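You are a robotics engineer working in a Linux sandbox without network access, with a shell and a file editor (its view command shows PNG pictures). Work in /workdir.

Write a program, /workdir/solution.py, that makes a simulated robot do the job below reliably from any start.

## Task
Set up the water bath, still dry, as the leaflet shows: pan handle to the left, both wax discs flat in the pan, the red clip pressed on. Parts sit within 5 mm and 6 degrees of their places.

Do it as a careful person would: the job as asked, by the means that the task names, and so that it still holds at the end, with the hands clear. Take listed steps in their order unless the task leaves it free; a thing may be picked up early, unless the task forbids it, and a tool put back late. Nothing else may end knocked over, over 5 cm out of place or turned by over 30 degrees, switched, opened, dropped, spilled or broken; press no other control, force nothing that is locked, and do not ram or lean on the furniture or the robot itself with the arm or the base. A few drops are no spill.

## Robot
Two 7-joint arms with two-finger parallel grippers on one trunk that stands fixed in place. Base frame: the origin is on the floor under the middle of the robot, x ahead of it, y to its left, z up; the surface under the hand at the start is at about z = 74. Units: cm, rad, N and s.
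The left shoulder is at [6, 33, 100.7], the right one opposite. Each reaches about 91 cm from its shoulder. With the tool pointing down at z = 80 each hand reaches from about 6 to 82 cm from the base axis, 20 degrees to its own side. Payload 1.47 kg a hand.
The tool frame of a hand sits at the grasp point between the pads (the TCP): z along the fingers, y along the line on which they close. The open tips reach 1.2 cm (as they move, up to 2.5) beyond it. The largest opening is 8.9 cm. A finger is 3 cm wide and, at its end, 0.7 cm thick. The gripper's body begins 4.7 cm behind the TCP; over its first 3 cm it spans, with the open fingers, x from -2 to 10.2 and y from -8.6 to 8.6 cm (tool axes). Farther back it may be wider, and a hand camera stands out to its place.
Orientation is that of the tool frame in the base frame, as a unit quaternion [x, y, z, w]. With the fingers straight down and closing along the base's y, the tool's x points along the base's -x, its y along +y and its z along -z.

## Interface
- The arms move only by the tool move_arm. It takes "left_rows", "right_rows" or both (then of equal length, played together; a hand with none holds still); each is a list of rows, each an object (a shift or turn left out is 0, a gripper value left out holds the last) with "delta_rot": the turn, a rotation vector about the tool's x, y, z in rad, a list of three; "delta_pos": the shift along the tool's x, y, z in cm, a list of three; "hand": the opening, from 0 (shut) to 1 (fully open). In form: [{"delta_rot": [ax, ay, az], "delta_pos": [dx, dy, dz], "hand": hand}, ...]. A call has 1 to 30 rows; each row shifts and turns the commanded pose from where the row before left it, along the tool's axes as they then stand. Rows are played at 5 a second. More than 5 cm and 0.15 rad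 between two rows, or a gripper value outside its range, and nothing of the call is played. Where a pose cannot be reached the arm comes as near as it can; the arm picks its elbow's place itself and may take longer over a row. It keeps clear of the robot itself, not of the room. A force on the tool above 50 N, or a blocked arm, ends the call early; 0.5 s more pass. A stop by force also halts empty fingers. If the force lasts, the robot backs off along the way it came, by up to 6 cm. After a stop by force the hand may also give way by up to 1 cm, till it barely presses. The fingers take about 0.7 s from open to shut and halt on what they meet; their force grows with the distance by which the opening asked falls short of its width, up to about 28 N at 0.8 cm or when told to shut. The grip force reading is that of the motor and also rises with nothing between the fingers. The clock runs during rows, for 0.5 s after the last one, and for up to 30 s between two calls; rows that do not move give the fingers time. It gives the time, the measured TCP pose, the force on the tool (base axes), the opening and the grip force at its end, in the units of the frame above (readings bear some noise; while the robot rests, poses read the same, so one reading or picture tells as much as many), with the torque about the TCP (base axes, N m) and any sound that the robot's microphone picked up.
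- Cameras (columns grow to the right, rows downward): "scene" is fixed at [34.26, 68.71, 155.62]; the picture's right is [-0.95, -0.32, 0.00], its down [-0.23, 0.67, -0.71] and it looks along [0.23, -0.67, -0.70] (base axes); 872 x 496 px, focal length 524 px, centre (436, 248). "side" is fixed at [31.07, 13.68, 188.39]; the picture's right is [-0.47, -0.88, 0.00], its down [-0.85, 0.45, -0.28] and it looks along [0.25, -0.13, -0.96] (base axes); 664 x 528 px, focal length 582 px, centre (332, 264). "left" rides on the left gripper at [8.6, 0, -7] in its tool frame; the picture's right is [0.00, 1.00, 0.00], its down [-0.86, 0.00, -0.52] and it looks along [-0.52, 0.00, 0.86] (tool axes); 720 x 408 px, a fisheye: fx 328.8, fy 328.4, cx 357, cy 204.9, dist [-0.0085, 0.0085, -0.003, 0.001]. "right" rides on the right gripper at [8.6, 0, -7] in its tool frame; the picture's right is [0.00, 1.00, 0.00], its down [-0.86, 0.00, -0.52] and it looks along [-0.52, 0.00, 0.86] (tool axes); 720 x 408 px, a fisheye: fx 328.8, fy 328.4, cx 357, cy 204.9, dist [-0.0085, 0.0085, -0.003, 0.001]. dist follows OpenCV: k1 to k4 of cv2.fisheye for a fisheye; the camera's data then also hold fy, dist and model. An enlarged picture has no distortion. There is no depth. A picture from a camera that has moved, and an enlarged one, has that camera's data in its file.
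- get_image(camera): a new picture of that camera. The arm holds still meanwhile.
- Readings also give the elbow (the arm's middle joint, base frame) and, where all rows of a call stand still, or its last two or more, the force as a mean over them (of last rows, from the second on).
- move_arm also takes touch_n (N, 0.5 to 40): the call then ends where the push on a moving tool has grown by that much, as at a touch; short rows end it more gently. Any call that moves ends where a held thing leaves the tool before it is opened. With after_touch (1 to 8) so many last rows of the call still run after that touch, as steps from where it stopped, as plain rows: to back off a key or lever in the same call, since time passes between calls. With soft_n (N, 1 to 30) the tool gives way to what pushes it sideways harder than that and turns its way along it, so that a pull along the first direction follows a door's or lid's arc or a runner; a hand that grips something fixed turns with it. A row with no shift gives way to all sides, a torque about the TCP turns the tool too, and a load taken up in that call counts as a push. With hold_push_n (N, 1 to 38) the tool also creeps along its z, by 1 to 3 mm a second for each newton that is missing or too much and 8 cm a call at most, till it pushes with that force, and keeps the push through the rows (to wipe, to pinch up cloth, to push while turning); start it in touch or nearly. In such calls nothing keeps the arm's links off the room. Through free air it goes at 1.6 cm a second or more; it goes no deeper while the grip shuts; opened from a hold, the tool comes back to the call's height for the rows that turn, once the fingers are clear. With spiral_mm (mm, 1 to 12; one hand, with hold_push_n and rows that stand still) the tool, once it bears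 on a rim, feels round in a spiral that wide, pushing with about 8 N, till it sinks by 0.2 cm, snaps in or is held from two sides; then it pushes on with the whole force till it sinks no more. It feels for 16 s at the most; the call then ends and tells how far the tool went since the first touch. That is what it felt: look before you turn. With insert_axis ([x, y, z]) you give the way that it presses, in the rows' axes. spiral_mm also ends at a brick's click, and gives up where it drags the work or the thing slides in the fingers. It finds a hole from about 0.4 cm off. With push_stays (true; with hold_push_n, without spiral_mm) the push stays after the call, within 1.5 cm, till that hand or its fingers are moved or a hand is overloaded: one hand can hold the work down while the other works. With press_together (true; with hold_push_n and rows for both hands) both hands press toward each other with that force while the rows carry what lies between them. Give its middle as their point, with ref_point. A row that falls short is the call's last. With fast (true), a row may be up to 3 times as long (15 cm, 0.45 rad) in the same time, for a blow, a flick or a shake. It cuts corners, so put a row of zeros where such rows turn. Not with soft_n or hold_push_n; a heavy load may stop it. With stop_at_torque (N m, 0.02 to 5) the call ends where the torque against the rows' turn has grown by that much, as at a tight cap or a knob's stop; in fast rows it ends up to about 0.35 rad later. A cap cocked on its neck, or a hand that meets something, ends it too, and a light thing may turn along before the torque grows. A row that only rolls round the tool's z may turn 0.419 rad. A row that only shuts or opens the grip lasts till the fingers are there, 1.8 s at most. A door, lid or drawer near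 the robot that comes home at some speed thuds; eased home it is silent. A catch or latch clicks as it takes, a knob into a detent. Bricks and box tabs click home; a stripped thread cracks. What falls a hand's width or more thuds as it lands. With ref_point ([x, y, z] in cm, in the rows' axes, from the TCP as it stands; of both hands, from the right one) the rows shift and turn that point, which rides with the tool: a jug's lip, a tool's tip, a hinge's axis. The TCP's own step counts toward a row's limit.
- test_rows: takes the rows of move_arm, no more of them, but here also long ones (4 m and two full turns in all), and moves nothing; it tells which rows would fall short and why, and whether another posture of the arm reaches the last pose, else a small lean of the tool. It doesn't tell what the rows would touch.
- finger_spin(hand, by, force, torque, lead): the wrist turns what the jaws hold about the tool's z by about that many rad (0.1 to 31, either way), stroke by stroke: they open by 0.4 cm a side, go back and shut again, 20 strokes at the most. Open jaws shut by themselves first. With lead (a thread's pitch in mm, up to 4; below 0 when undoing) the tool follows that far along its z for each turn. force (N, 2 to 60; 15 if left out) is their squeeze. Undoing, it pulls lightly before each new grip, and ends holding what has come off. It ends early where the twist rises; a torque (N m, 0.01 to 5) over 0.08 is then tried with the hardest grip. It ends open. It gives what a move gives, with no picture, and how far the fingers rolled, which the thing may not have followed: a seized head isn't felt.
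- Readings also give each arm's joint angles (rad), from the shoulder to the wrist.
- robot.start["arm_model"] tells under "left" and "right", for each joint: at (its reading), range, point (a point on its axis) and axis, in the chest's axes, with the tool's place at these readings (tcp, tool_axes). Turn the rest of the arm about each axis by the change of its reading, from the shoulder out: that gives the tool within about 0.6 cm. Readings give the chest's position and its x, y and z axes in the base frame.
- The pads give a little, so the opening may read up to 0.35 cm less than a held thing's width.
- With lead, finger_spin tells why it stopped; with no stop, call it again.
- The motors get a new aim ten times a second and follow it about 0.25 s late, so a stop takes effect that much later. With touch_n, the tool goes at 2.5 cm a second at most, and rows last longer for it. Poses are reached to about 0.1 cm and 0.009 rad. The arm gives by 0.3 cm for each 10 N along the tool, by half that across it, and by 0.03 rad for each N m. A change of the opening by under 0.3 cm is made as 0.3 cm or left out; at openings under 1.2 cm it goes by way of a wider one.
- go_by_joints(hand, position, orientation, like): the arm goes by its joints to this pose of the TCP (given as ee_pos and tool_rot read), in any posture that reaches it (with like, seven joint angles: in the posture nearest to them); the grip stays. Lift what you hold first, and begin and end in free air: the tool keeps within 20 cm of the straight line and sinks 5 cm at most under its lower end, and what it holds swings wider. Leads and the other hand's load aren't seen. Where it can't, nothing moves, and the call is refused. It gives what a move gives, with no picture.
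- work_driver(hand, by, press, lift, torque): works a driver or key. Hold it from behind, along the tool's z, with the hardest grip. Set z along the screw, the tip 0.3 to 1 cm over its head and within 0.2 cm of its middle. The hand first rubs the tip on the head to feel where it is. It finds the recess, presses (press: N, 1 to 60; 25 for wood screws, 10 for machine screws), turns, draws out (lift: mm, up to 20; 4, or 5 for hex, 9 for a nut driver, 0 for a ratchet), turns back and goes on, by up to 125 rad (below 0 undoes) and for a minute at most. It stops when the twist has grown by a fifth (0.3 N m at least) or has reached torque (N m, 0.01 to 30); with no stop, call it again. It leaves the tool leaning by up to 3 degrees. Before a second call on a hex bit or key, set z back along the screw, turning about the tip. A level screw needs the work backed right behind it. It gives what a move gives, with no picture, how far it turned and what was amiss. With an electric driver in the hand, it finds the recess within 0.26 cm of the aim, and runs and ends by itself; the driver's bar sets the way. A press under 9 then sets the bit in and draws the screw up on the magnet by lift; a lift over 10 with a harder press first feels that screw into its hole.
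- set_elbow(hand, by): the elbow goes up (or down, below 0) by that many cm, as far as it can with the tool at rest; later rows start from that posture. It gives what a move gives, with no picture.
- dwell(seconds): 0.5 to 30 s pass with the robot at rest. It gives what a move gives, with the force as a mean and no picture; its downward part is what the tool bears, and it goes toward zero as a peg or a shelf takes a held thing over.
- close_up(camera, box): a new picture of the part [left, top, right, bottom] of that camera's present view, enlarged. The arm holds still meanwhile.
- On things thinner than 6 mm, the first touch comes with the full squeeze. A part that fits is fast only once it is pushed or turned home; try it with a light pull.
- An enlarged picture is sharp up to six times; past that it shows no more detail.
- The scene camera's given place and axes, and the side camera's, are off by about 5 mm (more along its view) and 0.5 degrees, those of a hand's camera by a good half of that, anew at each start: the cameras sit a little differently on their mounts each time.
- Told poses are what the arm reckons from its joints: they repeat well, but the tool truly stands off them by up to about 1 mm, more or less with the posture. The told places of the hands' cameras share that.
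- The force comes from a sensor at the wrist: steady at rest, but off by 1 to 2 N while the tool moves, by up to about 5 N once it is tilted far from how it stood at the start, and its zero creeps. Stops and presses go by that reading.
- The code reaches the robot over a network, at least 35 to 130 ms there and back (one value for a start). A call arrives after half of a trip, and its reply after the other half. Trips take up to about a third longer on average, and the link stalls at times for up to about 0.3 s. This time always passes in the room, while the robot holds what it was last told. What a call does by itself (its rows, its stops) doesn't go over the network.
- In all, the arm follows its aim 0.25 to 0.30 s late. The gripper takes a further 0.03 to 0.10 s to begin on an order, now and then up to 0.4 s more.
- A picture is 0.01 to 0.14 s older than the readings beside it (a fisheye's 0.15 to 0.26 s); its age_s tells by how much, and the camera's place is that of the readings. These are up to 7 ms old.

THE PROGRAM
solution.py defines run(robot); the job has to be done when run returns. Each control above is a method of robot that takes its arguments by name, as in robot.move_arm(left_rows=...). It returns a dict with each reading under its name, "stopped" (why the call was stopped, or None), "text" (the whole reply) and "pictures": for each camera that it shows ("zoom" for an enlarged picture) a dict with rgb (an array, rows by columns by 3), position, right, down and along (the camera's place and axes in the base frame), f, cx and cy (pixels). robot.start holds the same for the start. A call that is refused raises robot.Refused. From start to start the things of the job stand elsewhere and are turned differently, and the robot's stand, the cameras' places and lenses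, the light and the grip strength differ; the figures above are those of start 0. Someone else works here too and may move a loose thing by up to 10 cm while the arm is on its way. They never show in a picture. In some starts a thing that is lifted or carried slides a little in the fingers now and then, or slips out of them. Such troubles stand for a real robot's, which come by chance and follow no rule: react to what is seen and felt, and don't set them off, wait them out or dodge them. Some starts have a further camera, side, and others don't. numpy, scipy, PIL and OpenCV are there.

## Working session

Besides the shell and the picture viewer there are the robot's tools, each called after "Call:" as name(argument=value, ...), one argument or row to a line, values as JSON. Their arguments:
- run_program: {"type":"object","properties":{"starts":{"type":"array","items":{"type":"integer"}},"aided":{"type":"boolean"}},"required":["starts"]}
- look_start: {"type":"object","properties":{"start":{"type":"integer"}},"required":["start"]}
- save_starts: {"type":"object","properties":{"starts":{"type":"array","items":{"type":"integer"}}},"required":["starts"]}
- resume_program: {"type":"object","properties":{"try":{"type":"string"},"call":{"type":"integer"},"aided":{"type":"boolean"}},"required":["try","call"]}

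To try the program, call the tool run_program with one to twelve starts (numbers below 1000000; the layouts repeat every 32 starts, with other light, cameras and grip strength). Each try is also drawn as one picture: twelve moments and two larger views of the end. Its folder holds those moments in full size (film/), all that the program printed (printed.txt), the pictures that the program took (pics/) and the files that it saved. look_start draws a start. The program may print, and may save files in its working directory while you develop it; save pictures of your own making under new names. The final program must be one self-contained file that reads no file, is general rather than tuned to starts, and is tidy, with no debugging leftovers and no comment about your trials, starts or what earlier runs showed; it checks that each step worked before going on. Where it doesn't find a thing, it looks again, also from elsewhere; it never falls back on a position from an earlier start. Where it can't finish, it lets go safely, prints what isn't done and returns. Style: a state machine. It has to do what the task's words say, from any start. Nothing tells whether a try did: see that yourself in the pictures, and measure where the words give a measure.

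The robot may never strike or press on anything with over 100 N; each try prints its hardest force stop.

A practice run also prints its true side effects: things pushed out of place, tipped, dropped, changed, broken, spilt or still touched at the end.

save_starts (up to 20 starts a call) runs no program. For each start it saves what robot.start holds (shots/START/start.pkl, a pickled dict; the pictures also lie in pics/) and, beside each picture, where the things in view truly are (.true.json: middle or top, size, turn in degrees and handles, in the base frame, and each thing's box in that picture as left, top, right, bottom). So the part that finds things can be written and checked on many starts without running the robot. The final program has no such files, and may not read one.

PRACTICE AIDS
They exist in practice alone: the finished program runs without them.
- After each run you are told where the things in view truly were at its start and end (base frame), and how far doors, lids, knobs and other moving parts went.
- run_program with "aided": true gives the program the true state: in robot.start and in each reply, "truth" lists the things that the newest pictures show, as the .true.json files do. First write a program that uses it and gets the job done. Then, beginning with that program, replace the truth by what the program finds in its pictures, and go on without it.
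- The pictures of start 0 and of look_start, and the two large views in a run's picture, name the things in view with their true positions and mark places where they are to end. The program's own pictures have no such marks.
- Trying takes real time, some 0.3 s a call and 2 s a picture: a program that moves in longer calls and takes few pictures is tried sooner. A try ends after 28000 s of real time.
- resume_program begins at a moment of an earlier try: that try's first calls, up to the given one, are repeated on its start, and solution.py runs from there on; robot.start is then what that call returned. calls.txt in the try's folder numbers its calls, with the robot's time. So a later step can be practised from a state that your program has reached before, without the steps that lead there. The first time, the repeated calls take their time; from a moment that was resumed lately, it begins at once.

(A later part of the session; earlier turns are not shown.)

```bash
cd /workdir && ls && wc -l src/*.py dev/*.py && ls runs | tail -20
```

```text
dev
pics
runs
shots
solution.py
src
start0
tmp
    18 src/00_head.py
   295 src/10_geometry.py
   114 src/20_shapes.py
   183 src/30_edges.py
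   233 src/40_search.py
   199 src/50_arm.py
   154 src/60_parts.py
   270 src/70_planner.py
   231 src/80_skills.py
   184 src/90_job.py
     8 dev/b.py
    60 dev/ba.py
    14 dev/ba0.py
    12 dev/ba1.py
    93 dev/base.py
     6 dev/build.py
    93 dev/h.py
    32 dev/lib.py
    85 dev/models0.py
    14 dev/mont.py
    14 dev/off.py
    26 dev/ortho.py
    14 dev/rec.py
    20 dev/s.py
    16 dev/t1.py
     4 dev/t10.py
     8 dev/t11.py
    18 dev/t2.py
    12 dev/t3.py
    16 dev/t4.py
    14 dev/t5.py
    19 dev/t6.py
    24 dev/t7.py
     9 dev/t8.py
    25 dev/t9.py
     4 dev/tools.py
    10 dev/x1.py
    26 dev/x_survey.py
  2577 total
008_start10
008_start11
008_start2
008_start3
008_start4
008_start5
008_start6
008_start7
008_start8
008_start9
009_start0
010_start0
011_start0
012_start0
013_start0
014_start0
015_start0
016_start0
017_start2
017_start5
```

```bash
cd /workdir && cat src/00_head.py src/10_geometry.py src/20_shapes.py
```

```text
"""Set up the water bath as its leaflet shows it.

The parts are found by fitting edge models to close-ups of the hand cameras.  Grasps and
places are chosen against a collision and reach model, and a state machine puts the parts
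on in the leaflet's order, checking each one.  Units: cm, N, rad.
"""
import heapq
import itertools
from dataclasses import dataclass, field
from enum import Enum, auto
from functools import cached_property, lru_cache

import cv2
import numpy as np
from scipy import ndimage
from scipy.spatial import ConvexHull
from scipy.spatial.transform import Rotation


# ---------------------------------------------------------------------------------------------
# Poses and solids
# ---------------------------------------------------------------------------------------------

EX, EY, EZ = np.eye(3)
DEG = np.pi / 180


def unit(v):
    v = np.asarray(v, float)
    return v / np.maximum(np.linalg.norm(v, axis=-1, keepdims=True), 1e-12)


def wrap(angle, period=2 * np.pi):
    return (angle + period / 2) % period - period / 2


def turn(rotvec):
    return Rotation.from_rotvec(rotvec).as_matrix()


def rotvec(R):
    return Rotation.from_matrix(R).as_rotvec()


def turn_onto(a, b):
    """The smallest rotation that takes direction a to direction b."""
    axis = np.cross(a, b)
    if np.linalg.norm(axis) < 1e-9:
        axis = np.cross(a, EX if abs(a[0]) < 0.9 else EY)
    return turn(unit(axis) * angle_between(a, b))


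def angle_between(a, b):
    return np.arccos(np.clip(np.sum(unit(a) * unit(b), axis=-1), -1, 1))


def pose(p=(0, 0, 0), R=None):
    T = np.eye(4)
    T[:3, 3] = p
    if R is not None:
        T[:3, :3] = R
    return T


def inverse(T):
    return pose(-T[:3, :3].T @ T[:3, 3], T[:3, :3].T)


def apply(T, points):
    return np.asarray(points, float) @ T[:3, :3].T + T[:3, 3]


def shifted(T, shift):
    return pose(T[:3, 3] + shift, T[:3, :3])


def nudged(T, step, about):
    """T shifted by step[:3] and turned by step[3:] about a point."""
    R = turn(step[3:])
    return pose(about + step[:3] + R @ (T[:3, 3] - about), R @ T[:3, :3])


def blend(a, b, share):
    return pose(a[:3, 3] + share * (b[:3, 3] - a[:3, 3]),
                a[:3, :3] @ turn(share * rotvec(a[:3, :3].T @ b[:3, :3])))


def separation(a, b):
    """The distance and the angle between two poses."""
    return np.linalg.norm(a[:3, 3] - b[:3, 3]), np.linalg.norm(rotvec(a[:3, :3].T @ b[:3, :3]))


def heading(T):
    return np.arctan2(T[1, 0], T[0, 0])


def tilt(T):
    return angle_between(T[:3, 2], EZ)


def levelled(T, centre):
    """T turned about a point of its own frame till its z stands upright."""
    return nudged(T, np.concatenate([np.zeros(3), rotvec(turn_onto(T[:3, 2], EZ))]), apply(T, centre))


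def ring_points(count):
    a = np.arange(count) * 2 * np.pi / count
    return np.stack([np.cos(a), np.sin(a), 0 * a], axis=1)


def edge_rows(points, tangent, face_a, face_b, crease):
    """Edge samples as rows: point, tangent, the normals of both faces, and whether the edge
    shows where it is no outline."""
    columns = [np.broadcast_to(c, np.shape(points)) for c in (points, tangent, face_a, face_b)]
    return np.hstack(columns + [np.full((len(points), 1), float(crease))])


def line_points(a, b, spacing):
    count = max(1, int(np.linalg.norm(b - a) / spacing + 0.37))
    return a + np.outer((np.arange(count) + 0.5) / count, b - a)


class Tube:
    """A hollow or full cylinder along z.  `rims` names the circles that show as edges: outer
    (o) or inner (i), top (t) or bottom (b)."""

    def __init__(self, inner, outer, z0, z1, at=(0, 0), rims="ot ob it ib", sides=True):
        self.inner, self.outer, self.z0, self.z1 = inner, outer, z0, z1
        self.at = np.array([at[0], at[1], 0.0])
        self.rims, self.sides = rims.split(), sides

    def edges(self, spacing):
        rows = []
        for rim in self.rims:
            radius, side = (self.outer, 1) if rim[0] == "o" else (self.inner, -1)
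            z, face = (self.z1, EZ) if rim[1] == "t" else (self.z0, -EZ)
            if radius > 0:
                out = ring_points(max(12, int(2 * np.pi * radius / spacing + 0.37)))
                rows.append(edge_rows(self.at + radius * out + z * EZ, np.cross(EZ, out),
                                      face, side * out, True))
        if self.sides:
            half = turn(EZ * np.pi / 64)
            for out in ring_points(64):
                foot = self.at + self.outer * out
                line = line_points(foot + self.z0 * EZ, foot + self.z1 * EZ, spacing)
                rows.append(edge_rows(line, EZ, half @ out, half.T @ out, False))
        return rows

    def distance(self, points):
        r = np.hypot(points[..., 0] - self.at[0], points[..., 1] - self.at[1])
        dr = np.maximum(r - self.outer, self.inner - r) if self.inner else r - self.outer
        dz = np.maximum(points[..., 2] - self.z1, self.z0 - points[..., 2])
        return np.hypot(np.maximum(dr, 0), np.maximum(dz, 0)) + np.minimum(np.maximum(dr, dz), 0)

    def blocks(self, points, eye, grow):
        """Which of the lines from the points to the eye pass through the solid."""
        start, way = points - self.at, eye - points
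        dz = np.where(np.abs(way[:, 2]) < 1e-9, 1e-9, way[:, 2])
        ta, tb = (self.z0 - grow - start[:, 2]) / dz, (self.z1 + grow - start[:, 2]) / dz
        a = np.sum(way[:, :2] ** 2, axis=1) + 1e-12
        mid = -np.sum(way[:, :2] * start[:, :2], axis=1) / a
        miss = np.sum((start[:, :2] + mid[:, None] * way[:, :2]) ** 2, axis=1)
        half = np.sqrt(np.maximum((self.outer + grow) ** 2 - miss, 0) / a)
        near = np.maximum(np.maximum(np.minimum(ta, tb), mid - half), 0)
        far = np.minimum(np.minimum(np.maximum(ta, tb), mid + half), 1)
        if not self.inner:
            return near < far
        half = np.sqrt(np.maximum((self.inner - grow) ** 2 - miss, 0) / a)
        return (near < far) & ((near < mid - half) | (far > mid + half))

    def outline(self):
        ring = self.at + self.outer * ring_points(24)
        return np.vstack([ring + self.z0 * EZ, ring + self.z1 * EZ])

    def skin(self, spacing):
        spacing = min(spacing, 0.8)
        levels = np.linspace(self.z0, self.z1, int((self.z1 - self.z0) / spacing) + 2)
        radii = np.linspace(self.inner, self.outer, int((self.outer - self.inner) / spacing) + 2)
        circles = [(self.outer, z) for z in levels]
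        circles += [(r, z) for r in radii[:-1] for z in (self.z0, self.z1)]
        return np.vstack([self.at + r * ring_points(int(2 * np.pi * r / spacing) + 4) + z * EZ
                          for r, z in circles])


class Hull:
    """The convex hull of some corners.  `shows` is "all", "outline" or "none"."""

    def __init__(self, corners, shows="all"):
        self.hull = ConvexHull(np.asarray(corners, float))
        self.planes = np.unique(np.round(self.hull.equations, 6), axis=0)
        self.shows = shows

    def _lines(self):
        hull = self.hull
        for i, (triangle, neighbours) in enumerate(zip(hull.simplices, hull.neighbors)):
            for k, j in enumerate(neighbours):
                na, nb = hull.equations[i, :3], hull.equations[j, :3]
                if i < j and na @ nb < 0.9999:
                    ends = sorted(np.delete(triangle, k))
                    yield ends, na, nb

    def edges(self, spacing):
        rows = []
        if self.shows != "none":
            for ends, na, nb in sorted(self._lines(), key=lambda line: line[0]):
                a, b = self.hull.points[ends]
                if np.linalg.norm(b - a) > spacing / 2:
                    rows.append(edge_rows(line_points(a, b, spacing), unit(b - a), na, nb,
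                                          self.shows == "all" and na @ nb < 0.6))
        return rows

    def distance(self, points):
        return np.max(points @ self.planes[:, :3].T + self.planes[:, 3], axis=-1)

    def blocks(self, points, eye, grow):
        height = points @ self.planes[:, :3].T + self.planes[:, 3] - grow
        rate = (eye - points) @ self.planes[:, :3].T
        t = -height / np.where(np.abs(rate) < 1e-9, 1e-9, rate)
        leaving = rate > -1e-9
        near = np.maximum(np.where(leaving, 0, t).max(axis=1), 0)
        far = np.minimum(np.where(leaving, t, 1).min(axis=1), 1)
        return near < far

    def outline(self):
        return self.hull.points[self.hull.vertices]

    def skin(self, spacing):
        points = [self.outline()]
        points += [line_points(*self.hull.points[ends], spacing) for ends, _, _ in self._lines()]
        for a, b, c in self.hull.points[self.hull.simplices]:
            n = int(np.sqrt(np.linalg.norm(np.cross(b - a, c - a))) / spacing) + 1
            points += [[a + (b - a) * i / n + (c - a) * j / n]
                       for i in range(1, n) for j in range(1, n - i + 1)]
        return np.vstack(points)


def box_corners(x, y, z):
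    return np.array(list(itertools.product(x, y, z)), float)


def box(x, y, z, shows="all", bevel=0.0, yaw=0.0):
    """A box between pairs of limits, its edges cut back by `bevel`, turned about z."""
    if bevel:
        limits = np.sort([x, y, z], axis=1)
        inset = limits + [bevel, -bevel]
        corners = np.vstack([box_corners(*[limits[k] if k == axis else inset[k] for k in range(3)])
                             for axis in range(3)])
    else:
        corners = box_corners(x, y, z)
    return Hull(corners @ turn(EZ * yaw).T, shows)


def prism(outline, z0, z1, shows="all"):
    return Hull([(x, y, z) for x, y in outline for z in (z0, z1)], shows)


def both(value):
    return -value, value


class Shape:
    """A rigid thing: solids in its own frame, with samples of its edges and of its skin.
    `marks` add edges but no matter."""

    def __init__(self, solids, spacing=0.4, marks=()):
        self.solids, self.spacing, self.marks = list(solids), spacing, list(marks)
        outlines = [solid.outline() for solid in self.solids]
        self.bounds = [(o.min(axis=0), o.max(axis=0)) for o in outlines]
        self.outline = np.vstack(outlines)
        self.centre = (self.outline.min(axis=0) + self.outline.max(axis=0)) / 2
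        self.radius = np.linalg.norm(self.outline - self.centre, axis=1).max()

    @cached_property
    def edges(self):
        return np.vstack([rows for solid in self.solids + self.marks
                          for rows in solid.edges(self.spacing)])

    @cached_property
    def skin(self):
        return np.vstack([solid.skin(np.clip(np.linalg.norm(high - low) / 12, 0.4, 2.5))
                          for solid, (low, high) in zip(self.solids, self.bounds)])

    def gap_to(self, points, most):
        """The least distance from the points to the shape, up to `most`."""
        points = points[np.sum((points - self.centre) ** 2, axis=1) < (self.radius + most) ** 2]
        for solid, (low, high) in zip(self.solids, self.bounds):
            near = points[np.all((points > low - abs(most)) & (points < high + abs(most)), axis=1)]
            if len(near):
                most = min(most, solid.distance(near).min())
        return most

    def blocks(self, points, eye, grow):
        way = eye - points
        along = np.sum((self.centre - points) * way, axis=1) / np.sum(way ** 2, axis=1)
        nearest = points + np.clip(along, 0, 1)[:, None] * way
        near = np.linalg.norm(nearest - self.centre, axis=1) < self.radius + grow
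        hidden = np.zeros(len(points), bool)
        if near.any():
            hidden[near] = np.any([s.blocks(points[near], eye, grow) for s in self.solids], axis=0)
        return hidden


def clearance(shape, T, things, most):
    """The least distance, up to `most`, between a shape at pose T and (shape, pose) pairs."""
    centre, least = apply(T, shape.centre), most
    for other, place in things:
        if np.linalg.norm(apply(place, other.centre) - centre) < shape.radius + other.radius + least:
            relative = inverse(place) @ T
            gap = other.gap_to(apply(relative, shape.skin), max(least, 1.0))
            if gap < 1.0 and other.radius < 20:
                gap = shape.gap_to(apply(inverse(relative), other.skin), gap)
            least = min(least, gap)
    return least

# ---------------------------------------------------------------------------------------------
# The things and the hand.  A part's origin is the middle of its foot.  In the finished bath all
# parts have the warmer's axes: x to the robot's right, y away from it.
# ---------------------------------------------------------------------------------------------

PLATE_TOP, BOARD_THICKNESS = 5.75, 1.3
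TAB_X, TAB_TOP = 4.635, 10.2
SLOT_X, EYE_X, CLIP_TOP = 0.962, -0.83, 2.2
STEM_LENGTH = 7.6

WARMER = Shape([Tube(0, 6.43, 4.9, PLATE_TOP - 0.1, rims="ot", sides=False),
                box(both(7.47), both(7.47), (0.53, 4.92), "outline", bevel=0.5),
                box((2.4, 4.5), (-8.8, -7.4), (1.4, 3.5), "none")], 0.5)
BOARD = Shape([box(both(38), (-17, 15), (-BOARD_THICKNESS, 0))], 1.0)
TABLE = Shape([box(both(90), (-21, 60), (-9, -BOARD_THICKNESS), "none")])
BLOCK = Shape([box((12, 15), (8, 11), (0, 4.6))], 0.2)
PEG = Shape([box((14.35, 14.65), (0.8, 2.2), (0, 1.9))], 0.1)


def leaflet_shape(half_width, height=26.5):
    """The leaning leaflet; its origin is the middle of its front lower edge."""
    depth = 0.71 * height
    face = [(x, y, z) for x in both(half_width) for y, z in ((0, 0), (depth, height))]
    return Shape([Hull(face + [(x, depth + 1, 0) for x in both(half_width)], "outline")], 1.0)


LEAFLET = leaflet_shape(21)
LEAFLET_ROOM, LEAFLET_ROOM_PLACE = leaflet_shape(38), pose((0, 16, -BOARD_THICKNESS))

POT = Shape([Tube(6.9, 7.16, 5.7, 5.92, rims="ot it", sides=False),
             Tube(6.9, 7.05, 0.5, 5.7, rims=""),
             Tube(0, 6.9, 0, 0.25, rims="", sides=False)]
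            + [box(both(1.54), (s * 7.0, s * 8.73), (3.75, 5.1), "outline", bevel=0.15)
               for s in both(1)], 0.5)
TRIVET = Shape([Tube(2.575, 3.79, 0, 1.62)]
               + [box((3.5, 6.5), both(0.27), (0, 1.6), yaw=k * 120 * DEG) for k in range(3)], 0.3)
COLLAR = Shape([Tube(4.58, 7.6, 0.8, 1.04, rims="ot it", sides=False),
                Tube(6.2, 6.7, 0, 0.8, rims="", sides=False)]
               + [Tube(0, 0.78, 1.04, 2.72, at=(0, s * 6.4), rims="ot") for s in both(1)], 0.4,
               marks=[Tube(4.39, 5, 0.75, 1, rims="ib", sides=False)])
PAN = Shape([Tube(4.23, 4.485, 8.2, 8.41, rims="ot it", sides=False),
             Tube(4.1, 4.21, 0.3, 8.2, rims=""),
             Tube(0, 4.1, 0, 0.22, rims="", sides=False),
             Hull(np.vstack([box_corners((4.487, 4.783), both(0.68), (7.86, TAB_TOP - 0.18)),
                             box_corners((4.487, 4.783), both(0.5), (TAB_TOP,))])),
             box((-14.45, -5.83), both(0.87), (7.14, 8.51), "outline", bevel=0.25),
             box((-6, -4.3), both(0.59), (7.75, 7.98))], 0.25,
            marks=[Tube(3.93, 5, 0.27, 1, rims="ib", sides=False)])
DISC = Shape([Tube(0, 2.59, 0, 1.6, rims="", sides=False)], 0.3,
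             marks=[Tube(0, 2.585, 0.1, 1.53)])
CLIP = Shape([box((0.274, 1.65), both(1.18), (0, CLIP_TOP)),
              prism([(x, s * y) for x, y in ((0.32, 0.8), (-1.23, 0.8), (-1.63, 0.4))
                     for s in both(1)], 1.03, CLIP_TOP + 0.03)], 0.12,
             marks=[Tube(0, 0.47, 1, CLIP_TOP + 0.03, at=(EYE_X, 0), rims="ot", sides=False)])
THERMOMETER = Shape([Tube(0, 1.89, 0, 1.22), Tube(0, 0.42, -0.8, 0.02, rims=""),
                     Tube(0, 0.14, 0.5 - STEM_LENGTH, -0.5, rims=""),
                     Hull(np.vstack([0.14 * ring_points(12) + (0.5 - STEM_LENGTH) * EZ,
                                     [-STEM_LENGTH * EZ]]), "outline")], 0.2)

FULL_GAP, PAD_CORNER = 8.9, 1.4
CAMERA_MOUNT = pose((8.625, 0, -7.09), turn(-31.144 * DEG * EY) @ turn(90 * DEG * EZ))
HAND_BODY = Hull(np.vstack([box_corners(both(2.3), both(5.05), (-4.7,)),
                            box_corners(both(3.8), both(5.05), (-16,))]), "none")
WRIST = [box((-5.8, -3.3), both(1.6), (-12, -8.2), "none"),
         Hull(apply(CAMERA_MOUNT, box_corners(both(1.5), both(1.5), (-2.9, 0.2))), "none"),
         Hull(np.vstack([box_corners((3, 4), both(0.7), (-13.2, -11.6)),
                         box_corners((8.5, 10), both(0.7), (-10, -8.2))]), "none"),
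         Tube(0, 4.8, -21, -15, rims="", sides=False),
         prism(10 * ring_points(8)[:, :2], -30, -20, "none")]


def finger_reach(gap):
    """How far the fingertips stand beyond the TCP at an opening."""
    return np.sqrt(5.5 ** 2 - (gap / 2 - 0.9) ** 2) - 3.04


def finger_solids(gap, side):
    y, tip = gap / 2, finger_reach(gap)

    def slab(half_outline, y0, y1):
        return Hull([(s * x, side * (y + dy), tip - depth) for x, depth in half_outline
                     for s in both(1) for dy in (y0, y1)], "outline")

    def link(joints, radius, half_width, shows):
        return Hull([(x, side * (cy + a), cz + b) for x in both(half_width) for cy, cz in joints
                     for a, b, _ in radius * ring_points(12)], shows)

    pivot = (y + 2.6, tip - 6.05)
    inner_pivot = (y + 1.09, tip - 4.58)
    swing = unit(np.subtract(pivot, (3.5, -9.09)))
    knuckle = pivot + 1.6 * swing[::-1] * [1, -1] - 0.5 * swing
    return [slab([(1.57, 3.99), (1.57, 0.37), (1.46, 0.11), (1.2, 0)], 0.2, 0.69),
            slab([(1.545, 3.86), (1.545, 0.33), (1.3, 0.09)], 0.01, 0.2),
            slab([(0.73, 4.2), (0.73, 1.38), (0.63, 1.01), (0.37, 0.75), (0, 0.65)], 0.69, 1.4),
            link([inner_pivot, (2, -7.59)], 0.6, 1.32, "outline"),
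            link([inner_pivot, pivot], 0.68, 0.9, "none"),
            link([pivot, knuckle, (4.5, -9.09)], 0.7, 0.7, "none")]


@lru_cache(maxsize=None)
def _hand_shape(gap, whole):
    return Shape(finger_solids(gap, 1) + finger_solids(gap, -1) + [HAND_BODY] + WRIST * whole, 0.15)


def fingers_shape(gap):
    """What the hand's own camera can see of it."""
    return _hand_shape(round(float(gap), 2), False)


def hand_shape(gap):
    """All that must keep clear of things."""
    return _hand_shape(round(float(gap), 1), True)
```

```bash
cd /workdir && cat src/30_edges.py src/40_search.py
```

```text
# ---------------------------------------------------------------------------------------------
# Fitting shapes to pictures
# ---------------------------------------------------------------------------------------------

class View:
    """An undistorted picture, the pose of its camera and what is known to stand in its way."""

    def __init__(self, picture, camera, covers=()):
        self.f, self.centre = picture["f"], np.array([picture["cx"], picture["cy"]]) - 0.5
        self.camera, self.covers = camera, list(covers)
        self.rgb = picture["rgb"]
        self.size = np.array(self.rgb.shape[1::-1])
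        self.smooth = cv2.GaussianBlur(self.rgb.astype(np.float32), (0, 0), 0.8)

    @property
    def eye(self):
        return self.camera[:3, 3]

    def project(self, points):
        """Pixels and depths of points of the base frame."""
        local = (points - self.eye) @ self.camera[:3, :3]
        depth = np.maximum(local[..., 2], 1e-3)
        return self.centre + self.f * local[..., :2] / depth[..., None], depth

    def rays(self, pixels):
        flat = (np.asarray(pixels, float) - self.centre) / self.f
        local = np.concatenate([flat, np.ones(flat.shape[:-1] + (1,))], axis=-1)
        return unit(local @ self.camera[:3, :3].T)

    def on_level(self, pixels, z):
        rays = self.rays(pixels)
        return self.eye + rays * ((z - self.eye[2]) / np.minimum(rays[..., 2:], -1e-3))

    def holds(self, pixels, border=3):
        return np.all((pixels > border) & (pixels < self.size - 1 - border), axis=-1)

    def sees(self, points, others=()):
        """Which points lie in the picture with nothing in front of them."""
        seen = self.holds(self.project(points)[0])
        seen[seen] = in_sight(points[seen], self.eye, self.covers + list(others))
        return seen


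def in_sight(points, eye, things):
    """Which points none of the things hides from an eye."""
    seen = np.ones(len(points), bool)
    for shape, T in things:
        back = inverse(T)
        seen[seen] = ~shape.blocks(apply(back, points[seen]), apply(back, eye), 0.05)
    return seen


def sample(image, pixels):
    pixels = pixels.astype(np.float32)
    return cv2.remap(image, pixels[..., 0], pixels[..., 1], cv2.INTER_LINEAR,
                     borderMode=cv2.BORDER_REPLICATE)


def facing_edges(shape, eye):
    """Indices of the edge samples of a shape that show from a point of its own frame."""
    edges = shape.edges
    sight = unit(eye - edges[:, :3])
    front_a = np.sum(sight * edges[:, 6:9], axis=1) > 0
    front_b = np.sum(sight * edges[:, 9:12], axis=1) > 0
    end_on = np.abs(np.sum(sight * edges[:, 3:6], axis=1)) > 0.97
    index = np.flatnonzero(((front_a != front_b) | (front_a & (edges[:, 12] > 0))) & ~end_on)
    return index[~shape.blocks(edges[index, :3], eye, -0.02)]


def visible_edges(shape, T, view, others=()):
    """Indices of the edge samples of a shape at pose T that show in a view."""
    index = facing_edges(shape, apply(inverse(T), view.eye))
    return index[view.sees(apply(T, shape.edges[index, :3]), others)]


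def project_edges(edges, T, view):
    """Points, pixels, the edges' normals in the picture, and depths."""
    points = apply(T, edges[:, :3])
    pixels, depth = view.project(points)
    ahead = view.project(points + 0.01 * edges[:, 3:6] @ T[:3, :3].T)[0]
    along = unit(ahead - pixels)
    return points, pixels, along[:, ::-1] * [-1, 1], depth


def find_steps(view, pixels, normals, reach):
    """Steps of colour along each normal: their offsets in pixels and weights from 0 to 1."""
    offsets = np.arange(-reach - 2, reach + 3)
    along = normals[:, ::-1] * [1, -1]
    line = pixels[:, None] + offsets[None, :, None] * normals[:, None]
    profile = sum(sample(view.smooth, line + k * along[:, None]) for k in (-3, -1.5, 0, 1.5, 3)) / 5
    rise = profile[:, 2:] - profile[:, :-2]
    slope = np.linalg.norm(rise, axis=2)
    contrast = np.linalg.norm(rise[:, 1:-1] / (profile[:, 2:-2] + 25), axis=2)
    before, here, after = slope[:, :-2], slope[:, 1:-1], slope[:, 2:]
    peak = (here > before) & (here >= after)
    where = offsets[2:-2] + 0.5 * (before - after) / np.minimum(before - 2 * here + after, -1e-6)
    weight = np.where(peak, contrast ** 2 / (contrast ** 2 + 0.09 ** 2), 0)
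    return np.where(peak, where, 0), weight


def pixel_rates(view, points, normals, depth, about):
    """How far each edge moves along its normal for a shift and a turn about a point."""
    flat = (view.project(points)[0] - view.centre) / view.f
    local = np.column_stack([normals, -np.sum(normals * flat, axis=1)]) * (view.f / depth)[:, None]
    rate = local @ view.camera[:3, :3].T
    return np.hstack([rate, np.cross(points - about, rate)])


def match(where, weight, shift, sigma):
    """For each sample, the miss to the steps near it and how much to trust that."""
    miss = where - shift[:, None]
    near = weight * np.exp(-0.5 * (miss / sigma[:, None]) ** 2)
    total = near.sum(axis=1)
    return (near * miss).sum(axis=1) / (total + 1e-9), total / (total + 0.15), near.max(axis=1)


FREE = np.diag([1, 1, 1, 5, 5, 5.0])
LEVEL = np.diag([1, 1, 1, 1e8, 1e8, 5.0])
SLIDING = np.diag([1, 1, 1e6, 1e8, 1e8, 5.0])


@dataclass
class Fit:
    pose: np.ndarray
    score: float = 0.0
    count: int = 0
    scores: list = field(default_factory=list)
    spread: float = np.inf


def fit_shape(shape, start, views, others=(), blur=(0.4, 0.2, 0.1, 0.05, 0.03), hold=None):
    """Move a shape from `start` till its edges lie on those of the views.  `blur` lists the
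    shrinking search widths in cm; `hold` is a 6 x 6 stiffness that ties the pose to `start`."""
    T = start
    about = apply(start, shape.centre)
    hold = FREE if hold is None else hold
    normal = hold
    for width in blur:
        batches = []
        for view in views:
            index = visible_edges(shape, T, view, others)
            if len(index) >= 5:
                points, pixels, normals, depth = project_edges(shape.edges[index], T, view)
                sigma = np.maximum(width * view.f / depth, 0.9)
                steps = find_steps(view, pixels, normals, int(min(3 * sigma.max() + 1, 70)))
                batches.append((pixel_rates(view, points, normals, depth, about), sigma, *steps))
        if not batches:
            return Fit(T)
        moved = T @ inverse(start)
        gone = np.concatenate([apply(moved, about) - about, rotvec(moved[:3, :3])])
        step = np.zeros(6)
        for _ in range(7):
            normal, right = hold.astype(float), -hold @ (gone + step)
            for rates, sigma, where, weight in batches:
                miss, trust, _ = match(where, weight, rates @ step, sigma)
                weighted = rates.T * (0.25 * trust / sigma ** 2)
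                normal, right = normal + weighted @ rates, right + weighted @ miss
            step = step + 1.4 * np.linalg.solve(normal, right)
        T = nudged(T, step, about)
    fit = rate_shape(shape, T, views, others)
    fit.spread = np.sqrt(np.linalg.eigvalsh(np.linalg.inv(normal)[:3, :3])[-1])
    return fit


def rate_shape(shape, T, views, others=(), width=0.04):
    """The share of a shape's visible edges that the views bear out."""
    fit, total = Fit(T), 0.0
    for view in views:
        index = visible_edges(shape, T, view, others)
        if len(index) < 5:
            fit.scores.append(np.nan)
            continue
        _, pixels, normals, depth = project_edges(shape.edges[index], T, view)
        sigma = np.maximum(width * view.f / depth, 1.0)
        steps = find_steps(view, pixels, normals, int(min(3 * sigma.max() + 1, 70)))
        support = match(*steps, np.zeros(len(index)), sigma)[2]
        fit.scores.append(support.mean())
        fit.count += len(index)
        total += support.sum()
    fit.score = total / max(fit.count, 1)
    return fit


# ---------------------------------------------------------------------------------------------
# Searching for things
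# ---------------------------------------------------------------------------------------------

LEAST_WORTH, SURE_WORTH = 0.46, 0.56
DIRECTIONS = 6
TEAL, RED, MAROON, GREY, NOT_GREY = DIRECTIONS + np.arange(5)


def ramp(value, zero, one):
    return np.clip((value - zero) / (one - zero), 0, 1)


def colour_shares(image):
    """How much each pixel is of each colour."""
    r, g, b = np.moveaxis(image + 2, -1, 0)
    grey = ramp(np.minimum(np.minimum(r, g), b) / np.maximum(np.maximum(r, g), b), 0.6, 0.78)
    return [ramp(np.minimum(g, b) / r, 1.2, 1.55), ramp(g / r, 0.62, 0.52),
            ramp(g / r, 0.82, 0.72) * ramp(b / g, 0.7, 0.8), grey, 1 - grey]


def edge_shares(image):
    """How strong an edge each pixel has, for each direction."""
    dx, dy = (cv2.Sobel(image, cv2.CV_32F, *order) / (4 * (image + 25)) for order in ((1, 0), (0, 1)))
    plain, skew = np.sum(dx * dx - dy * dy, axis=2), np.sum(2 * dx * dy, axis=2)
    power, normal = np.hypot(plain, skew), np.arctan2(skew, plain) / 2
    strength = power / (power + 0.2 ** 2)
    off = [np.abs(wrap(normal - k * np.pi / DIRECTIONS, np.pi)) for k in range(DIRECTIONS)]
    return [cv2.dilate(strength * ramp(angle, 32 * DEG, 17 * DEG), np.ones((3, 3))) for angle in off]


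class Evidence:
    """Edges and colours that several views agree on, as maps of level slices through a box."""

    CELL, SLICE = 0.25, 0.4

    def __init__(self, views, low, high):
        self.low, self.size = np.array(low), (np.subtract(high, low)[:2] / self.CELL).astype(int)
        self.sheets = [self._sheet(view, np.array(high)) for view in views]
        self.slices = {}

    def _scale(self, eye, z):
        return (eye[2] - self.low[2]) / max(eye[2] - z, 0.4 * (eye[2] - self.low[2]))

    def _sheet(self, view, high):
        """A view's maps on the floor of the box; higher slices are these, scaled about the eye."""
        foot, corners = view.eye[:2], np.array([self.low[:2], high[:2]])
        corners = np.vstack([corners, foot + (corners - foot) * self._scale(view.eye, high[2])])
        first = np.maximum(corners.min(axis=0), foot - 60)
        size = ((np.minimum(corners.max(axis=0), foot + 60) - first).clip(1) + 1).astype(int)

        def floor(per_cm):
            x, y = np.meshgrid(*[first[k] + (np.arange(size[k] * per_cm) + 0.5) / per_cm for k in (0, 1)])
            return np.stack([x, y, np.full_like(x, self.low[2])], axis=-1)

        image = sample(view.smooth, view.project(floor(8))[0])
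        seen = view.sees(floor(1).reshape(-1, 3)).reshape(size[::-1]).astype(np.float32)
        maps = edge_shares(image) + colour_shares(image) + [np.ones(image.shape[:2])]
        cells = tuple((size / self.CELL).astype(int))
        seen = cv2.resize(cv2.erode(seen, np.ones((2, 2))), cells)
        return view.eye, first, [seen * cv2.resize(m.astype(np.float32), cells, interpolation=cv2.INTER_AREA)
                                 for m in maps]

    def slice(self, index):
        if index not in self.slices:
            total = 0
            for eye, first, maps in self.sheets:
                scale = self._scale(eye, self.low[2] + index * self.SLICE)
                origin = (eye[:2] + (self.low[:2] - eye[:2]) * scale - first) / self.CELL - 0.5
                warp = np.column_stack([scale * np.eye(2), origin])
                total = total + np.array([cv2.warpAffine(
                    m, warp, tuple(self.size), flags=cv2.INTER_LINEAR | cv2.WARP_INVERSE_MAP) for m in maps])
            self.slices[index] = total[:-1] / (total[-1] + 0.15)
        return self.slices[index]

    def _cells(self, points):
        return np.rint(points / [self.CELL, self.CELL, self.SLICE]).astype(int)

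    def sweep(self, template, z):
        """A template's score at each cell of the level z."""
        points, channels, weights = template
        score, (w, h) = np.zeros(self.size[::-1], np.float32), self.size
        for (x, y, level), channel, weight in zip(self._cells(points + (z - self.low[2]) * EZ), channels, weights):
            part = score[max(-y, 0):h - max(y, 0), max(-x, 0):w - max(x, 0)]
            part += float(weight) * self.slice(level)[channel, max(y, 0):h + min(y, 0), max(x, 0):w + min(x, 0)]
        return score

    def score(self, template, place):
        points, channels, weights = template
        return sum(weight * self.slice(level)[channel, y, x]
                   for (x, y, level), channel, weight in zip(self._cells(points + place - self.low), channels, weights)
                   if 0 <= x < self.size[0] and 0 <= y < self.size[1])

    def place(self, row, column, z):
        return np.array([self.low[0] + column * self.CELL, self.low[1] + row * self.CELL, z])


@dataclass(eq=False)
class Looks:
    """How to search for a thing.  Its `core` is swept in each of the `stances`; where that is
    only its round part, the `spins` about its axis are tried at the best places.  `paint` lists
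    (colour, points that lie behind it)."""
    shape: Shape
    stances: list
    paint: list
    core: Shape = None
    spins: tuple = (0.0,)
    spun_paint: tuple = ()
    odd_stances: tuple = ()

    def template(self, R, whole):
        """Points about the thing's origin as it shows from above, with their maps and weights."""
        shape = self.shape if whole or self.core is None else self.core
        edges = shape.edges[facing_edges(shape, shape.centre + 500 * R[2])]
        edges = edges[np.unique(np.linspace(0, len(edges) - 1, 200 if whole else 64).astype(int))]
        along = edges[:, 3:6] @ R.T
        channels = np.rint(np.arctan2(along[:, 0], -along[:, 1]) * DIRECTIONS / np.pi) % DIRECTIONS
        points, weights = [edges[:, :3]], np.full(len(edges), 0.65 / len(edges))
        paint = list(self.paint) + list(self.spun_paint) * whole
        for colour, spots in paint:
            points.append(spots)
            channels = np.append(channels, [colour] * len(spots))
            weights = np.append(weights, [0.35 / len(paint) / len(spots)] * len(spots))
        return np.vstack(points) @ R.T, channels.astype(int), weights

    def painted(self, T, views, others):
        """The share of the thing's colour that the views bear out."""
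        share = 1.0
        for colour, spots in self.paint + list(self.spun_paint):
            spots = apply(T, spots)
            seen = np.vstack([sample(view.smooth, view.project(spots)[0][None])[0, view.sees(spots, others)]
                              for view in views])
            if len(seen) and colour != NOT_GREY:
                share = min(share, colour_shares(seen)[colour - DIRECTIONS].mean())
        return share


def candidates(looks, evidence, grounds, stances, count):
    """Rough poses, best first, of a thing whose lowest point lies at one of the `grounds`."""
    best = np.zeros(evidence.size[::-1], np.float32)
    which, tried = np.zeros(best.shape, int), []
    core = looks.core or looks.shape
    for R in stances:
        template = looks.template(R, False)
        for ground in grounds:
            z = ground - (core.outline @ R[2]).min()
            score = evidence.sweep(template, z)
            which[score > best] = len(tried)
            np.maximum(best, score, out=best)
            tried.append((R, z))
    for _ in range(count):
        row, column = np.unravel_index(best.argmax(), best.shape)
        R, z = tried[which[row, column]]
        place = evidence.place(row, column, z)
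        spun = [R @ turn(spin * EZ) for spin in looks.spins]
        if len(spun) > 1:
            R = max(spun, key=lambda S: evidence.score(looks.template(S, True), place))
        yield pose(place, R)
        cv2.circle(best, (int(column), int(row)), int(0.5 * core.radius / evidence.CELL), 0, -1)


def overlaps(shape, T, others):
    """Whether a shape at pose T would share its room with another thing."""
    return any(separation(T, place)[0] < 0.8 for other, place in others if other is shape) \
        or clearance(shape, T, others, 0) < -0.6


def search(looks, views, areas, others, hold=None):
    """The best fit of a thing in some views, or None.  `areas` pairs evidence with the heights
    at which the thing may lie there."""
    best, best_worth = None, LEAST_WORTH
    for stances, (evidence, grounds) in itertools.product((looks.stances, looks.odd_stances), areas):
        for T in candidates(looks, evidence, grounds, stances, 4) if stances else ():
            fit = fit_shape(looks.shape, T, views, others, (0.35, 0.25, 0.15, 0.1), hold)
            worth = fit.score * np.sqrt(looks.painted(fit.pose, views, others))
            if worth > best_worth and fit.count > 30 and not overlaps(looks.shape, fit.pose, others):
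                best, best_worth = fit, worth
        if best_worth > SURE_WORTH:
            break
    return best


def yaws(count, period=2 * np.pi):
    return np.arange(count) * period / count


def leaning(degrees, count):
    """Stances of a round thing whose axis leans by so many degrees, in `count` directions."""
    return [turn(yaw * EZ) @ turn(d * DEG * EY) for d in degrees for yaw in yaws(count if d % 180 else 1)]


def spots_along(a, b, count):
    return np.linspace(a, b, count)


def spots_round(radius, z):
    return radius * ring_points(8) + z * EZ


def round_part(shape, solids):
    return Shape(shape.solids[:solids], shape.spacing)


CLIP_FALLS = [turn(a * DEG * axis) for a, axis in ((90, EX), (-90, EX), (180, EX), (90, EY), (-28, EY))]

WARMER_LOOKS = Looks(WARMER, [np.eye(3)], [(GREY, spots_round(4, 5.6))], round_part(WARMER, 1),
                     yaws(30, np.pi / 2) - 0.75 * np.pi)
LEAFLET_LOOKS = Looks(LEAFLET, [turn(yaw * DEG * EZ) for yaw in range(-120, -59, 2)],
                      [(GREY, spots_along((-20, 0.7, 1), (20, 0.7, 1), 9)),
                       (NOT_GREY, spots_along((-20, -1, 0), (20, -1, 0), 9))]
                      + [(NOT_GREY, spots_along((x, 0, 0), (x, 3.5, 5), 3)) for x in both(22)],
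                      leaflet_shape(21, 7))
POT_LOOKS = Looks(POT, leaning((0, 7), 8), [(GREY, spots_round(4.5, 5.5))], round_part(POT, 3),
                  yaws(30, np.pi), odd_stances=leaning((16, 28), 12))
TRIVET_LOOKS = Looks(TRIVET, leaning((0, 12), 8), [(GREY, spots_round(3.2, 1.2))], round_part(TRIVET, 1),
                     yaws(30, 2 * np.pi / 3), odd_stances=leaning((25, 40, 55), 12))
COLLAR_LOOKS = Looks(COLLAR, leaning((0, 7), 8), [(GREY, spots_round(5.3, 1))], round_part(COLLAR, 2),
                     yaws(36, np.pi), odd_stances=leaning((15, 25, 35), 12))
PAN_LOOKS = Looks(PAN, leaning((0, 10), 8), [(GREY, spots_round(2.5, 7.5))], round_part(PAN, 3), yaws(72),
                  [(MAROON, spots_along((-13.5, 0, 7.9), (-6.5, 0, 7.9), 8))],
                  leaning((22, 34, 46, 58, 72, 88), 24))
DISC_LOOKS = Looks(DISC, leaning((0, 27), 8), [(TEAL, spots_round(1.9, 0.9))],
                   odd_stances=leaning((55, 88), 16))
CLIP_LOOKS = Looks(CLIP, [turn(yaw * EZ) for yaw in yaws(24)],
                   [(RED, np.array([(0.9, -0.8, 1.6), (0.9, 0.8, 1.6), (0.9, 0, 0.6), (1.3, 0, 1.8),
                                    (0, -0.4, 1.7), (0, 0.4, 1.7), (-1.4, 0, 1.7)]))],
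                   odd_stances=[turn(yaw * EZ) @ R for R in CLIP_FALLS for yaw in yaws(24)])
THERMOMETER_LOOKS = Looks(THERMOMETER, leaning((90,), 90),
                          [(GREY, spots_along((0, 0, -6.8), (0, 0, -0.5), 8)), (GREY, spots_round(1, 0.6))]
                          + [(NOT_GREY, spots_along((0, y, -7), (0, y, -2), 5)) for y in both(0.8)],
                          odd_stances=leaning((180,), 1) + leaning((66, 77), 72))
```

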